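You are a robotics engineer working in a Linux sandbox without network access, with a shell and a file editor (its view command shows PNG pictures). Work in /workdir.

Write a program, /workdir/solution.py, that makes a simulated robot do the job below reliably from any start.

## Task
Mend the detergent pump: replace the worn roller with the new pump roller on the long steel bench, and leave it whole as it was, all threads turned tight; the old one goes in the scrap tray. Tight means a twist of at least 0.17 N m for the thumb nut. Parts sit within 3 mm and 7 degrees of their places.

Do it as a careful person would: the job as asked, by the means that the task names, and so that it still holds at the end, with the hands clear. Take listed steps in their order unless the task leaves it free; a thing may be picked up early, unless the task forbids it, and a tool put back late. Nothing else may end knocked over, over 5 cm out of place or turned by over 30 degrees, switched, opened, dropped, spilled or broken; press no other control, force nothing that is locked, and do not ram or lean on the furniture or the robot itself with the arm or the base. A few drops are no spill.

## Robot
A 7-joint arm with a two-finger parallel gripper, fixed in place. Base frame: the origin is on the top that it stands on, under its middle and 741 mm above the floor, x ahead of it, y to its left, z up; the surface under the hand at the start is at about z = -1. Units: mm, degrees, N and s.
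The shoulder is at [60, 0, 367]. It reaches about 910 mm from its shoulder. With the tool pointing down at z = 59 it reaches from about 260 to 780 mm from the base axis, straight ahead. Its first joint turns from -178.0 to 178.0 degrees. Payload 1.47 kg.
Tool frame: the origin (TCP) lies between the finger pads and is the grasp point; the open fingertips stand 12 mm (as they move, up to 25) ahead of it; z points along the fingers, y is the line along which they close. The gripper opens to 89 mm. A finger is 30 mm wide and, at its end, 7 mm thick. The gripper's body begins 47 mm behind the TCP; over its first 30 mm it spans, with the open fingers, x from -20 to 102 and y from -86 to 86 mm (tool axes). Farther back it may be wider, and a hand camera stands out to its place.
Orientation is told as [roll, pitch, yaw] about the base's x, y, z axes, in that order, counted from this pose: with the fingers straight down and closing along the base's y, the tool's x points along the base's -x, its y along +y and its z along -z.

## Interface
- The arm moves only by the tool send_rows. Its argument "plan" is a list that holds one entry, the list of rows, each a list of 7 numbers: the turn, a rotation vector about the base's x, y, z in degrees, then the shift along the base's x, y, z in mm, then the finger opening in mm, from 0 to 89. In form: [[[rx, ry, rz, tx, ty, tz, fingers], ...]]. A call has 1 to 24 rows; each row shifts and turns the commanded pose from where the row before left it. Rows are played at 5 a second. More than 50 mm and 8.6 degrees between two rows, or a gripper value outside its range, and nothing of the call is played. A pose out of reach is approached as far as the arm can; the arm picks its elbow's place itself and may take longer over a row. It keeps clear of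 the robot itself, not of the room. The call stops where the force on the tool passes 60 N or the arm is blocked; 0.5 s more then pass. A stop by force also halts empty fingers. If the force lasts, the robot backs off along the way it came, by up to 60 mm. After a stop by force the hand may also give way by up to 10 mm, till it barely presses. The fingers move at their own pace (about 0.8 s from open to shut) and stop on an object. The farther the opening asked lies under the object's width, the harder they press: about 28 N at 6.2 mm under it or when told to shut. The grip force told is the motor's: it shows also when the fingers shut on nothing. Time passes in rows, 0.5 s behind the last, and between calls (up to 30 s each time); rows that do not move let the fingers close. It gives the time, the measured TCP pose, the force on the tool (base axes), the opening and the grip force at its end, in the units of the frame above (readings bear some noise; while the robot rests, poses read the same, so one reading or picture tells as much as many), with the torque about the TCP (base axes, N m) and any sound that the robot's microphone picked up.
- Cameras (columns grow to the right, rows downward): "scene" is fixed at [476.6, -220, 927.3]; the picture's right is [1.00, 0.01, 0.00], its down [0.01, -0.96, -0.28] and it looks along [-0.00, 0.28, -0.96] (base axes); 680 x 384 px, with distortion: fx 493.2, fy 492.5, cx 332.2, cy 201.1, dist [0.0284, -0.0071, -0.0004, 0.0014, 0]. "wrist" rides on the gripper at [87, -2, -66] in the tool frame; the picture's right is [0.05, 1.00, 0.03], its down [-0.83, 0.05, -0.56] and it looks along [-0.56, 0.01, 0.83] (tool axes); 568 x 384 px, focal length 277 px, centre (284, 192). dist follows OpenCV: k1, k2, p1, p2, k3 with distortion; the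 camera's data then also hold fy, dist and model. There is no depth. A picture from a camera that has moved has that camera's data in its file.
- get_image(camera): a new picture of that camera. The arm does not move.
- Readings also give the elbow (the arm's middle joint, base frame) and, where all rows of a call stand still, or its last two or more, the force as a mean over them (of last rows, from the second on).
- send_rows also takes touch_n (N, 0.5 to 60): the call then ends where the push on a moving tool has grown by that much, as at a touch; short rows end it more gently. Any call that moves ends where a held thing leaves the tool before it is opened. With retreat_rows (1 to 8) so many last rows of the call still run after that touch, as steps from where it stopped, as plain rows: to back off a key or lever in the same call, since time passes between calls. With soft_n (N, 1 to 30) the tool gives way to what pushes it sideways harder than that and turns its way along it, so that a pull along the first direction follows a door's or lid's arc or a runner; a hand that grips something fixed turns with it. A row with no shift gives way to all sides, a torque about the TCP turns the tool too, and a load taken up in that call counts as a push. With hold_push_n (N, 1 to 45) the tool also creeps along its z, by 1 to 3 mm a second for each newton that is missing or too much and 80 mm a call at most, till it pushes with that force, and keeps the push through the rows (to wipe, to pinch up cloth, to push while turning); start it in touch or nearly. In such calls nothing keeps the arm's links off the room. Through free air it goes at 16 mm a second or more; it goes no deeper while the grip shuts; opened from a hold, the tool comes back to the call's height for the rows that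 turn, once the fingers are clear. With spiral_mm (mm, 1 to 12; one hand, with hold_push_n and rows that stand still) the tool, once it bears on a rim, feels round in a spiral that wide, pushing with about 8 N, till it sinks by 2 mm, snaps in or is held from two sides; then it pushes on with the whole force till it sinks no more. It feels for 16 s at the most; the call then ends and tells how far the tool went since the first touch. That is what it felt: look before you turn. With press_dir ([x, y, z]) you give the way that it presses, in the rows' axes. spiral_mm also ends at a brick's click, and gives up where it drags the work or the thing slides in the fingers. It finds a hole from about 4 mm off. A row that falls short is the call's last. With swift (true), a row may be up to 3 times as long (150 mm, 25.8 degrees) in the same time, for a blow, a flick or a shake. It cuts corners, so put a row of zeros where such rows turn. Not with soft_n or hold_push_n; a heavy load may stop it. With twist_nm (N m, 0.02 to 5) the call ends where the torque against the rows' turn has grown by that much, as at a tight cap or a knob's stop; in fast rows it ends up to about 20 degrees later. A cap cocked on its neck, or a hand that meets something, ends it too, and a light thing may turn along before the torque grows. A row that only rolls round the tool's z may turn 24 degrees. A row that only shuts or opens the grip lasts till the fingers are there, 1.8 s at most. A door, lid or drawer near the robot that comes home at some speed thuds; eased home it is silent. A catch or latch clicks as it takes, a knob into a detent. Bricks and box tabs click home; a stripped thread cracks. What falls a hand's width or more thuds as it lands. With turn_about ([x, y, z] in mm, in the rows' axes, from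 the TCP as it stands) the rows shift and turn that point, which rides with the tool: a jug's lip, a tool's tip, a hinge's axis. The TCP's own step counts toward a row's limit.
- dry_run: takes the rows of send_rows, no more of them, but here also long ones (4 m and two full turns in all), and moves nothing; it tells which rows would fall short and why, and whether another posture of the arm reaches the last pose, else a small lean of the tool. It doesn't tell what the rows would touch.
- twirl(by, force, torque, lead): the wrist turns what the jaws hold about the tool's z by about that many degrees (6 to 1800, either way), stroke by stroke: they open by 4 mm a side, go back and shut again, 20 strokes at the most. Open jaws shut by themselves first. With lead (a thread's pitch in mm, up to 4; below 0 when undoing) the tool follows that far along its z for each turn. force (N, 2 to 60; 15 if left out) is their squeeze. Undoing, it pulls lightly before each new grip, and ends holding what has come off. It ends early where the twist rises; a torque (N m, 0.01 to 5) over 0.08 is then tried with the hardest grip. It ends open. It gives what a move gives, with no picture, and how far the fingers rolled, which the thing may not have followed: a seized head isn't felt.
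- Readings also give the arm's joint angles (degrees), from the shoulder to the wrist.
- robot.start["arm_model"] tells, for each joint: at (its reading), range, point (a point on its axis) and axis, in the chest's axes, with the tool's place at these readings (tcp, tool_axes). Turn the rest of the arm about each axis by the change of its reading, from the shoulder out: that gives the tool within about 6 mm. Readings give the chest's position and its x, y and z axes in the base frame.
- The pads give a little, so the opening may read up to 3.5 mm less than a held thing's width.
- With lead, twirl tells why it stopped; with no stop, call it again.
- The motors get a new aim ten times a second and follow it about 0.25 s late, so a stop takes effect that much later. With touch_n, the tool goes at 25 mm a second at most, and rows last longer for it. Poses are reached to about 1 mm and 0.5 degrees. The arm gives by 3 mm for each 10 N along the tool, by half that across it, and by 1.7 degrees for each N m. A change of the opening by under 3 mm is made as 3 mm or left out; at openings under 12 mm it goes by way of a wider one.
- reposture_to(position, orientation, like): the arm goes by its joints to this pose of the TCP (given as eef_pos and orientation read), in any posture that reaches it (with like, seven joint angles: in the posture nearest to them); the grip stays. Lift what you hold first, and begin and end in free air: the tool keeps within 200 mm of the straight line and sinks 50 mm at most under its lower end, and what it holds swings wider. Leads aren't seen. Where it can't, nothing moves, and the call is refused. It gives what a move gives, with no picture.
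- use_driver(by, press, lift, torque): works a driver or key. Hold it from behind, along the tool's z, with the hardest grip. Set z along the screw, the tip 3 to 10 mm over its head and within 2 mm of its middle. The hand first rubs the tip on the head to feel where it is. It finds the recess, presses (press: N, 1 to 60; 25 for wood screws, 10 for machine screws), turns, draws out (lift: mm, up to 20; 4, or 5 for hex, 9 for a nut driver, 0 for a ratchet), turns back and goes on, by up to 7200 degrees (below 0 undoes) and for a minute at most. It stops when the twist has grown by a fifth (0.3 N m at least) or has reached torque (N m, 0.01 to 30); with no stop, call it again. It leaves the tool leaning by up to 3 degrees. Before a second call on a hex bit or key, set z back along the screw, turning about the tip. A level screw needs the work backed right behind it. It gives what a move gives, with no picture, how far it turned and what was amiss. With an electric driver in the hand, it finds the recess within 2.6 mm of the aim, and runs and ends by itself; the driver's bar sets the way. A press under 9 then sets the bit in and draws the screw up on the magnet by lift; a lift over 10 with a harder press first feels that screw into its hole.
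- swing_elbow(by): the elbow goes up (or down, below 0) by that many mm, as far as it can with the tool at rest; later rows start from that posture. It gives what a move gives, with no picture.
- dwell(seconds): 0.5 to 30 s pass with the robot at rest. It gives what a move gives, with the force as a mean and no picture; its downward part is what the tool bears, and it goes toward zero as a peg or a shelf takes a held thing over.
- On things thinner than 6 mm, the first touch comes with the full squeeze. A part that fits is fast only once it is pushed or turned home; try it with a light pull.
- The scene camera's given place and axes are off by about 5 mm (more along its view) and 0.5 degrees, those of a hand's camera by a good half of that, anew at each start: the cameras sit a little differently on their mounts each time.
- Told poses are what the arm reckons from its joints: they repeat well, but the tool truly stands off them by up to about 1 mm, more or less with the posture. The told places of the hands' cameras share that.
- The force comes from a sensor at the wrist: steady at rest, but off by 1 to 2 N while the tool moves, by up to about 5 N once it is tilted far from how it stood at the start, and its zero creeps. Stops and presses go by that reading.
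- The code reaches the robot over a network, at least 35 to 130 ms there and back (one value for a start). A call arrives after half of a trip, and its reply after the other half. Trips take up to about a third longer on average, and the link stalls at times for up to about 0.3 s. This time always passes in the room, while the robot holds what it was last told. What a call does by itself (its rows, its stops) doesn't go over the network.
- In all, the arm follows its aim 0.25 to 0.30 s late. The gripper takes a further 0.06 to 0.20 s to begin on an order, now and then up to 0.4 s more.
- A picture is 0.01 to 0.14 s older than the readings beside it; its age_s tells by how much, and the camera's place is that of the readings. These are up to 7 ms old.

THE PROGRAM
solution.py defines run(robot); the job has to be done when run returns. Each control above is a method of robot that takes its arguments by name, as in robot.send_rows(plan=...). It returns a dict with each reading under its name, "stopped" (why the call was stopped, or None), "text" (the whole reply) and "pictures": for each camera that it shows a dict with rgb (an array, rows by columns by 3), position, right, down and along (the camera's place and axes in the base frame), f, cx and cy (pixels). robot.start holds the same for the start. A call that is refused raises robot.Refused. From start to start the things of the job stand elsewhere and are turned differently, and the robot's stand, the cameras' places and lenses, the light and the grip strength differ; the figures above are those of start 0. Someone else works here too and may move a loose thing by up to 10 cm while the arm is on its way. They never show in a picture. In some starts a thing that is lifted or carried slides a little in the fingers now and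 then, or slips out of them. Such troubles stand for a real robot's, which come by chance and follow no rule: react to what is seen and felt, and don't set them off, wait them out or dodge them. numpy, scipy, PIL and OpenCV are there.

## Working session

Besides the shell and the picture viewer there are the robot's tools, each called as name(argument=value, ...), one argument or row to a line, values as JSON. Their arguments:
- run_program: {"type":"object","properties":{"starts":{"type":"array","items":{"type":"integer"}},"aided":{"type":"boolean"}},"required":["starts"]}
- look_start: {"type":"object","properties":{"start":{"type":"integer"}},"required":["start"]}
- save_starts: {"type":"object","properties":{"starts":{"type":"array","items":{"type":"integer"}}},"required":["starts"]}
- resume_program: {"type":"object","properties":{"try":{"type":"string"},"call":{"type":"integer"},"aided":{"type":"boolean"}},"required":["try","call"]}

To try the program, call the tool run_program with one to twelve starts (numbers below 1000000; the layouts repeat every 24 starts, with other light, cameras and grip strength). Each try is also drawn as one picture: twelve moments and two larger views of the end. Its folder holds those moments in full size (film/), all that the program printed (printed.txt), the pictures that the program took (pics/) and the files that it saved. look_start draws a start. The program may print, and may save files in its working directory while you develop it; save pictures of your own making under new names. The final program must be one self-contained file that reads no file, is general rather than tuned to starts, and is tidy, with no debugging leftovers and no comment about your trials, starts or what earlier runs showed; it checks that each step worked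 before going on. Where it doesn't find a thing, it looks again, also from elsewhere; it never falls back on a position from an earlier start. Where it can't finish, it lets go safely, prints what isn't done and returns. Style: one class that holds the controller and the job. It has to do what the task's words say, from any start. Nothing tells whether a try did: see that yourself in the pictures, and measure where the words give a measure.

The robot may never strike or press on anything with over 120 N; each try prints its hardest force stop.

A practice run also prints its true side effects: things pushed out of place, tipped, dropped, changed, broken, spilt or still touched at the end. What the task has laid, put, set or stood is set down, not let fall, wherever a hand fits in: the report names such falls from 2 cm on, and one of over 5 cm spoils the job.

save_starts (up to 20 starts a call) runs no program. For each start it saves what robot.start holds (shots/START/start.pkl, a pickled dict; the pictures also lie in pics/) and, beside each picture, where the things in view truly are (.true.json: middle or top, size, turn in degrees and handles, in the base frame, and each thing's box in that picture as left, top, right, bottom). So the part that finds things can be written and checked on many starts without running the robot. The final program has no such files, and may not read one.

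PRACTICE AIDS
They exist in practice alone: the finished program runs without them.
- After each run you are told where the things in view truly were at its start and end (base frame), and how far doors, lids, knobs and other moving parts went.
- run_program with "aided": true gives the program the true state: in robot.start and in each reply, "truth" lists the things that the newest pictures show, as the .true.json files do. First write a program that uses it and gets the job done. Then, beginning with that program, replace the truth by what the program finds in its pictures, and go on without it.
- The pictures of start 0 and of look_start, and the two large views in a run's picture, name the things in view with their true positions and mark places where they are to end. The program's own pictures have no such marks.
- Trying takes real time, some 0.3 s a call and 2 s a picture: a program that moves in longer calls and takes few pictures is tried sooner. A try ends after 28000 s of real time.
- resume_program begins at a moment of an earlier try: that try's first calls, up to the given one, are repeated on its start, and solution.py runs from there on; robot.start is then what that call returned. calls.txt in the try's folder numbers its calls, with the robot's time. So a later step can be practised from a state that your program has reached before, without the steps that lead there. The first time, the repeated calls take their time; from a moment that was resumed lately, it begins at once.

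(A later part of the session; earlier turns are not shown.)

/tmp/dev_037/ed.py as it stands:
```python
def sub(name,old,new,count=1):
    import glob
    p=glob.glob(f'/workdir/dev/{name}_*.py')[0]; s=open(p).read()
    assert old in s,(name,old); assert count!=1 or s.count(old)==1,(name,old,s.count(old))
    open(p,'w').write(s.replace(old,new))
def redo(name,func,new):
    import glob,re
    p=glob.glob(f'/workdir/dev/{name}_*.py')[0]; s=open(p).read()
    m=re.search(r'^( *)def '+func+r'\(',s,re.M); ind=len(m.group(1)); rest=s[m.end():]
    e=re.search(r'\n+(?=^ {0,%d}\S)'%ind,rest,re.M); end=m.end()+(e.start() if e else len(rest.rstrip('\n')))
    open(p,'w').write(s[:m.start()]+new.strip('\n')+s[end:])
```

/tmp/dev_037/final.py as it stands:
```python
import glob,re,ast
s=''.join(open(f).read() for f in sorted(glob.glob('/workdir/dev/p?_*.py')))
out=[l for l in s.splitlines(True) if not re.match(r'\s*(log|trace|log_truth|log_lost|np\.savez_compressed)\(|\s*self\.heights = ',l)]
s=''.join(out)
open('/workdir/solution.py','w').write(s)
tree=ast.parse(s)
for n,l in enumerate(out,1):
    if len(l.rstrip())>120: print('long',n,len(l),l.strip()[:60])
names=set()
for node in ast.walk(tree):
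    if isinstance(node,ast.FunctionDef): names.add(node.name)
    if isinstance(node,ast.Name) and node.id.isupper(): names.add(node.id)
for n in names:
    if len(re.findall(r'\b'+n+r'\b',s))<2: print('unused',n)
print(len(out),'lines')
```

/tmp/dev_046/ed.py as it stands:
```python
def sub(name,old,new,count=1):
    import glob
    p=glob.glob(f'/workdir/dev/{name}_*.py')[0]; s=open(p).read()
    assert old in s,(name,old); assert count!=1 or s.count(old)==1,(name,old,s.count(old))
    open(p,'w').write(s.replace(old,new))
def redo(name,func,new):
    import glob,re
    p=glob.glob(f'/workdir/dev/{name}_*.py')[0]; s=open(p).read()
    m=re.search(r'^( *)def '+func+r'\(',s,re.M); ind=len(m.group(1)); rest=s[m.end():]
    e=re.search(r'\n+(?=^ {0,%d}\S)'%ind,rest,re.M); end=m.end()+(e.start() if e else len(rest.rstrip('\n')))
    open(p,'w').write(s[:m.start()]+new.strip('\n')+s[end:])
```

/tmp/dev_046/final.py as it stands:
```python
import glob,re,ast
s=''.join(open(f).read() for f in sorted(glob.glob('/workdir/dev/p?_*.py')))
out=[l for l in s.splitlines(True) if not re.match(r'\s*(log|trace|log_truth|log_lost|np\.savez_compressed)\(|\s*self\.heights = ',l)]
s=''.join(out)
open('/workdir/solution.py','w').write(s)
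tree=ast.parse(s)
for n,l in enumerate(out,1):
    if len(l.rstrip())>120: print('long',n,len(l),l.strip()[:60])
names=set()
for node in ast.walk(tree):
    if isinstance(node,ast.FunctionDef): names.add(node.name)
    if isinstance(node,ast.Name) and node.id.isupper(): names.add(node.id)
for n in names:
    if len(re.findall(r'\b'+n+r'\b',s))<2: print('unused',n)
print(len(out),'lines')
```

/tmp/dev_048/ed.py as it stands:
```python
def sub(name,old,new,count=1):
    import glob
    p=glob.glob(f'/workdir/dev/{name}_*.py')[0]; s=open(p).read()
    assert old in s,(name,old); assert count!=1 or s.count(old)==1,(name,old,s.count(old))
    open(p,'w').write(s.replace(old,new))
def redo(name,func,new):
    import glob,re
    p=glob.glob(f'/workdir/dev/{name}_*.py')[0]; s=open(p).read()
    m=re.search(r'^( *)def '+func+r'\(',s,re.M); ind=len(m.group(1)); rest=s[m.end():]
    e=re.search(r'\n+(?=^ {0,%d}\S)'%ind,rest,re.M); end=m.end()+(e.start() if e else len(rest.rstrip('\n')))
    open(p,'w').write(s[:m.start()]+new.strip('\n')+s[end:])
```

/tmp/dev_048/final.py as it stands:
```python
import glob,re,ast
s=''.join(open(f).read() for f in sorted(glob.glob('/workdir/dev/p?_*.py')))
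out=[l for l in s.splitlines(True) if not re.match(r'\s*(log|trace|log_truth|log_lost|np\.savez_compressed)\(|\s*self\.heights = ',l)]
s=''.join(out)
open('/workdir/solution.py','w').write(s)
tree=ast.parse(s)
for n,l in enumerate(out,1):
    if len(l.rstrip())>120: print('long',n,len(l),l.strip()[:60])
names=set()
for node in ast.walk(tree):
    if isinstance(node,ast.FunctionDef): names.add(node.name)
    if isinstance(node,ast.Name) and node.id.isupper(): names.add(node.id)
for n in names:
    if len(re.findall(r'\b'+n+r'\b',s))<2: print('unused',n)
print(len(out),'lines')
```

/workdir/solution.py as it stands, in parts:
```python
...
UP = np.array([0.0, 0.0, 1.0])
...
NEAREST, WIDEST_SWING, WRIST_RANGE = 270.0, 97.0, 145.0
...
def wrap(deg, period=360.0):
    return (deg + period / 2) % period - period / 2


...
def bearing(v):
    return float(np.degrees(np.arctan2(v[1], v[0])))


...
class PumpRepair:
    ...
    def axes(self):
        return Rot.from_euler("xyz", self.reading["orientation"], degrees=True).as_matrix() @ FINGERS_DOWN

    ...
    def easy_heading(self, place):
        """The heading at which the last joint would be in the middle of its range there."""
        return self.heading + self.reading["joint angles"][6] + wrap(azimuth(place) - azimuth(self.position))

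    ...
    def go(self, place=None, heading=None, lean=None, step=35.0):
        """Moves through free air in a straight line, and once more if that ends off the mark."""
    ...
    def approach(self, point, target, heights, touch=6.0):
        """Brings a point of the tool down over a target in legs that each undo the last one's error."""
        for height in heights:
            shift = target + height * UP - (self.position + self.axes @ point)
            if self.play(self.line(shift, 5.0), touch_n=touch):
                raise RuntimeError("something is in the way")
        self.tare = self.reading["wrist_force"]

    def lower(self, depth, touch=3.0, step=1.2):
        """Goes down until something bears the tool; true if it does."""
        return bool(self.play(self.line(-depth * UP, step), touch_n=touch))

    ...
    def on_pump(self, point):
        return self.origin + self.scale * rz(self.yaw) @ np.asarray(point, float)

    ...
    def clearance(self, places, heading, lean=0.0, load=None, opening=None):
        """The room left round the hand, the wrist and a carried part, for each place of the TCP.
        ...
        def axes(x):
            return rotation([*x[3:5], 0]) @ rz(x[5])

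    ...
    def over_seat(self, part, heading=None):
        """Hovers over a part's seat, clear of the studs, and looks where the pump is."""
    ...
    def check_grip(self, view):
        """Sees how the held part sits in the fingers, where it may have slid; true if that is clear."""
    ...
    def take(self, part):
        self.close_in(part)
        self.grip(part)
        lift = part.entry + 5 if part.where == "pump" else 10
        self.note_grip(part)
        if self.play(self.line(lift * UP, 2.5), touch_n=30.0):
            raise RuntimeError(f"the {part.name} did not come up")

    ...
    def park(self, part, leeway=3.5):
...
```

View /workdir/runs/058_start120019/film.png

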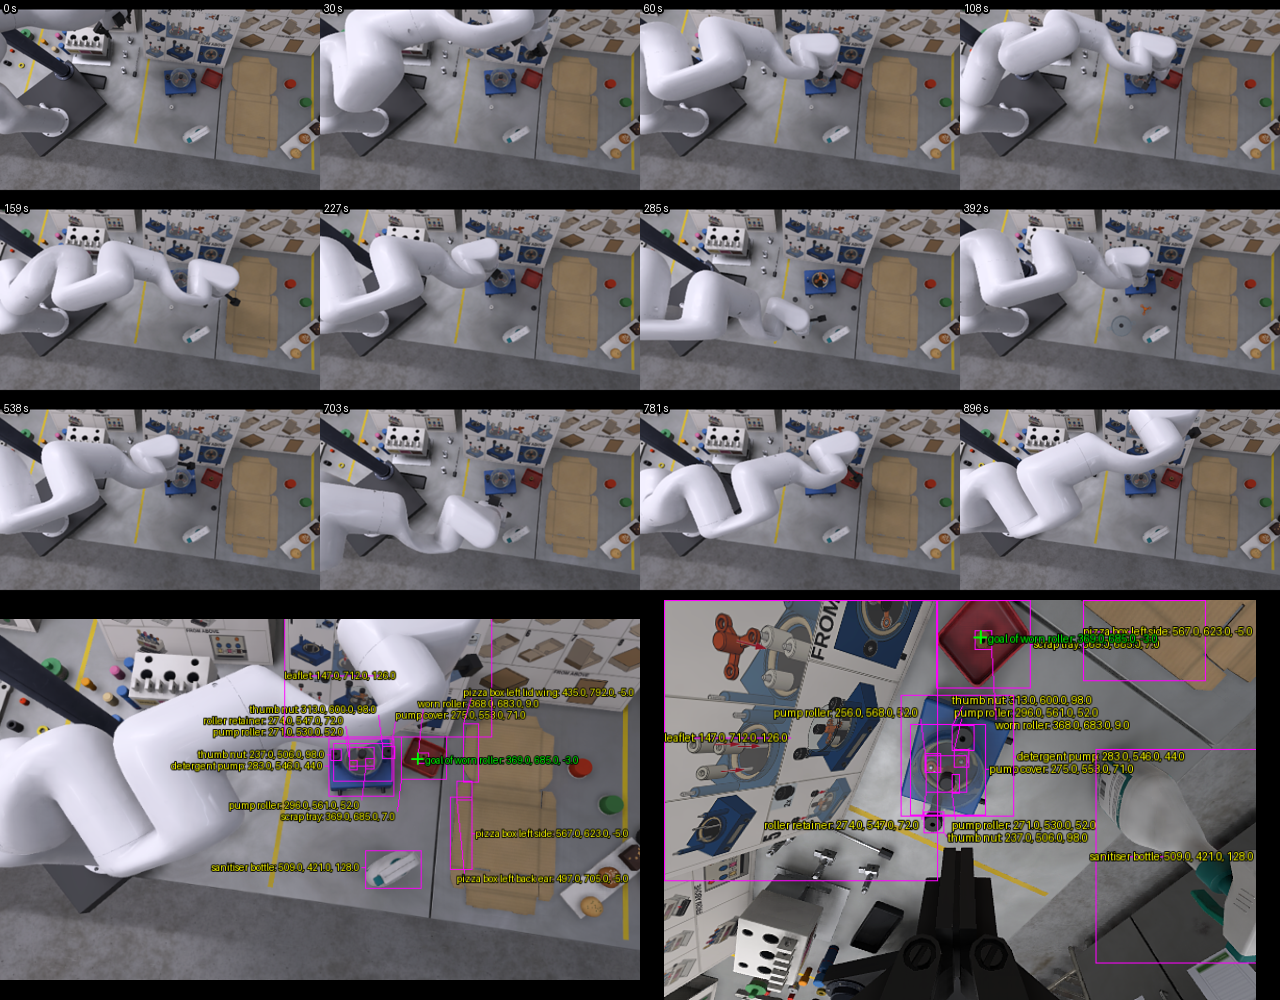

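```bash
cd /workdir && cat > /tmp/e5.py <<'EOF'
exec(open('/workdir/dev/ed.py').read())
redo('p9','offer','''
    def seat_heading(self, part):
        """The heading at which the held part is most easily seated: the way round it was, if that is as good."""
        home = self.on_pump(part.seat)

        def ease(heading):
            strain = abs(wrap(heading - self.easy_heading(home))) > WRIST_RANGE
            return min(self.clearance(home + 70 * UP, heading, self.tilt, load=False)[0], 8) - 100 * strain

        turns = np.arange(0, 360, part.period) - self.twist if part.period else (0, -30, 30, -60, 60)
        return max((self.yaw + turn for turn in turns), key=ease)

    def offer(self, part):
        """Lowers the held part over its seat until it bears, after a new grip if it would go in another way round."""
        if part.period and abs(wrap(self.seat_heading(part) + self.twist - self.yaw)) > 1:
            self.park(part)
            self.take(part)
        if not self.check_grip(self.over_seat(part, self.seat_heading(part))):
            raise RuntimeError(f"the {part.name} could not be made out in the fingers")
        askew = wrap(bearing(self.axes[:, 1]) + 90 + self.twist - self.yaw, part.period) if part.period else 0.0
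        self.go(heading=self.heading - askew, lean=self.tilt)
        entry = part.entry * self.scale
        self.approach(self.offset, self.on_pump(part.seat), (entry + 14, entry + 8, entry + 5))
        self.lower(entry + 10)
''')
EOF
python3 /tmp/e5.py && python3 dev/final.py && diff /tmp/solution_058.py solution.py; md5sum solution.py
```

```text
unused __init__
1750 lines
1520,1522c1520,1522
<     def offer(self, part):
<         """Lowers the held part over its seat, the way round it was, until it bears on something."""
<         home, entry = self.on_pump(part.seat), part.entry * self.scale
---
>     def seat_heading(self, part):
>         """The heading at which the held part is most easily seated: the way round it was, if that is as good."""
>         home = self.on_pump(part.seat)
1529c1529,1536
<         if not self.check_grip(self.over_seat(part, max((self.yaw + turn for turn in turns), key=ease))):
---
>         return max((self.yaw + turn for turn in turns), key=ease)
> 
>     def offer(self, part):
>         """Lowers the held part over its seat until it bears, after a new grip if it would go in another way round."""
>         if part.period and abs(wrap(self.seat_heading(part) + self.twist - self.yaw)) > 1:
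>             self.park(part)
>             self.take(part)
>         if not self.check_grip(self.over_seat(part, self.seat_heading(part))):
1532a1540
>         entry = part.entry * self.scale
efaab20da07b85a20d60afe6689ff887  solution.py
```

run_program(
  starts=[120019,120005],
)

```text
start 120019: the program ran to its end; ended at 982 s after 618 calls; force stops 0; side effects: none; picture: runs/059_start120019/film.png
truly, at the start (base frame, mm): pump roller middle [342.0, 436.0, 5.0], turned -164.0 degrees; pump roller middle [295.0, 562.0, 52.0], turned 52.0 degrees; pump roller middle [255.0, 568.0, 52.0], turned 52.0 degrees; roller retainer middle [269.0, 557.0, 72.0], turned 52.0 degrees; pump cover middle [273.0, 554.0, 71.0], turned 52.0 degrees; thumb nut middle [236.0, 506.0, 99.0], turned -62.0 degrees; thumb nut middle [311.0, 601.0, 99.0], turned -123.0 degrees; worn roller middle [270.0, 530.0, 52.0], turned 52.0 degrees; scrap tray top [369.0, 684.0, -3.0], turned -67.0 degrees; draw lever middle [-27.0, 446.0, 25.0], turned 45.0 degrees; draw lever middle [-68.0, 518.0, 25.0], turned 16.0 degrees; draw lever middle [35.0, 383.0, 25.0], turned 60.0 degrees; pivot pin middle [42.0, 465.0, 0.0], turned -50.0 degrees; ice cream tap middle [-154.0, 330.0, 63.0], turned 45.0 degrees; leaflet middle [147.0, 712.0, 126.0], turned 40.0 degrees; leaflet middle [-298.0, 482.0, 126.0], turned 47.0 degrees
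truly, at the end (base frame, mm): pump roller middle [269.0, 530.0, 52.0], turned -48.0 degrees; pump roller middle [295.0, 562.0, 52.0], turned 52.0 degrees; pump roller middle [255.0, 568.0, 52.0], turned 52.0 degrees; roller retainer middle [269.0, 557.0, 72.0], turned 51.0 degrees; pump cover middle [273.0, 553.0, 71.0], turned 51.0 degrees; thumb nut middle [235.0, 506.0, 98.0], turned 87.0 degrees; thumb nut middle [311.0, 601.0, 98.0], turned 108.0 degrees; worn roller middle [369.0, 684.0, 9.0], turned 96.0 degrees; scrap tray top [369.0, 685.0, -3.0], turned -67.0 degrees; leaflet middle [147.0, 712.0, 126.0], turned 40.0 degrees; detergent pump middle [281.0, 546.0, 44.0], turned 52.0 degrees; scrap tray middle [369.0, 685.0, 7.0], turned -67.0 degrees; sanitiser bottle middle [510.0, 420.0, 128.0], turned 77.0 degrees; pizza box left back ear middle [497.0, 705.0, -5.0], turned to 0.0 degrees (shut 90.0, open 0.0); pizza box left lid wing middle [435.0, 792.0, -5.0], turned to 0.0 degrees (shut 90.0, open 0.0); pizza box left side middle [567.0, 623.0, -5.0], turned to 0.0 degrees (shut 90.0, open 0.0)
truly, parts that move: pizza box left back ear turns from 90 (shut) to 0 (open) degrees: 0 at the start, 0 to 0 on the way, 0 at the end; pizza box left lid wing turns from 90 (shut) to 0 (open) degrees: 0 at the start, 0 to 0 on the way, 0 at the end; pizza box left side turns from 90 (shut) to 0 (open) degrees: 0 at the start, 0 to 0 on the way, 0 at the end; pizza box left front ear turns from 90 (shut) to 0 (open) degrees: 0 at the start, 0 to 0 on the way, 0 at the end; pizza box lid turns from 90 (shut) to 0 (open) degrees: 0 at the start, 0 to 0 on the way, 0 at the end; pizza box front wall turns from 90 (shut) to 0 (open) degrees: -0 at the start, -0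 to -0 on the way, -0 at the end; pizza box back wall turns from 90 (shut) to 0 (open) degrees: -0 at the start, -0 to -0 on the way, -0 at the end

start 120005: the program ran to its end; ended at 836 s after 526 calls; force stops 0; side effects: none; picture: runs/059_start120005/film.png
truly, at the start (base frame, mm): pump roller middle [299.0, -552.0, 51.0], turned -73.0 degrees; pump roller middle [311.0, -591.0, 51.0], turned -73.0 degrees; pump roller middle [236.0, -408.0, 3.0], turned 74.0 degrees; roller retainer middle [322.0, -566.0, 71.0], turned -73.0 degrees; pump cover middle [316.0, -568.0, 70.0], turned -73.0 degrees; thumb nut middle [299.0, -509.0, 99.0], turned -128.0 degrees; thumb nut middle [334.0, -627.0, 98.0], turned -73.0 degrees; worn roller middle [339.0, -561.0, 51.0], turned -73.0 degrees; scrap tray top [261.0, -721.0, -5.0], turned -96.0 degrees; kitchen roll middle [45.0, -432.0, 106.0], turned -136.0 degrees; dish soap bottle middle [34.0, -595.0, 121.0], turned -59.0 degrees; draw lever middle [268.0, -272.0, 23.0], turned -78.0 degrees; pivot pin middle [327.0, -312.0, -2.0], turned -171.0 degrees; detergent pump middle [306.0, -571.0, 43.0], turned -73.0 degrees; drip tray middle [166.0, -140.0, 1.0], turned -78.0 degrees; draw lever middle [361.0, -245.0, 23.0], turned -59.0 degrees
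truly, at the end (base frame, mm): pump roller middle [298.0, -553.0, 51.0], turned -74.0 degrees; pump roller middle [310.0, -592.0, 51.0], turned -73.0 degrees; pump roller middle [338.0, -562.0, 51.0], turned -3.0 degrees; roller retainer middle [321.0, -567.0, 71.0], turned -73.0 degrees; pump cover middle [315.0, -569.0, 70.0], turned -72.0 degrees; thumb nut middle [297.0, -510.0, 98.0], turned -102.0 degrees; thumb nut middle [334.0, -628.0, 98.0], turned -87.0 degrees; worn roller middle [261.0, -719.0, 7.0], turned -85.0 degrees; scrap tray top [261.0, -721.0, -5.0], turned -96.0 degrees; detergent pump middle [305.0, -572.0, 43.0], turned -73.0 degrees; leaflet middle [513.0, -526.0, 124.0], turned -78.0 degrees; scrap tray middle [261.0, -721.0, 5.0], turned -96.0 degrees; dish soap bottle middle [34.0, -595.0, 121.0], turned -59.0 degrees; kitchen roll middle [45.0, -432.0, 106.0], turned -136.0 degrees; pizza box left back ear middle [341.0, -831.0, -7.0], turned to 0.0 degrees (shut 90.0, open 0.0); pizza box left lid wing middle [447.0, -818.0, -7.0], turned to 0.0 degrees (shut 90.0, open 0.0)
truly, parts that move: pizza box left back ear turns from 90 (shut) to 0 (open) degrees: 0 at the start, 0 to 0 on the way, 0 at the end; pizza box left lid wing turns from 90 (shut) to 0 (open) degrees: 0 at the start, 0 to 0 on the way, 0 at the end; pizza box left side turns from 90 (shut) to 0 (open) degrees: 0 at the start, 0 to 0 on the way, 0 at the end; pizza box left front ear turns from 90 (shut) to 0 (open) degrees: 0 at the start, 0 to 0 on the way, 0 at the end
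```

```bash
cd /workdir && cp solution.py /tmp/solution_060.py && rm -rf /tmp/dev_060 && mkdir /tmp/dev_060 && cp dev/p?_*.py /tmp/dev_060/; wc -c runs/059_*/printed.txt; ls runs shots | grep -E "1440[0-9][0-9]$"
```

```text
0 runs/059_start120005/printed.txt
0 runs/059_start120019/printed.txt
0 total
```

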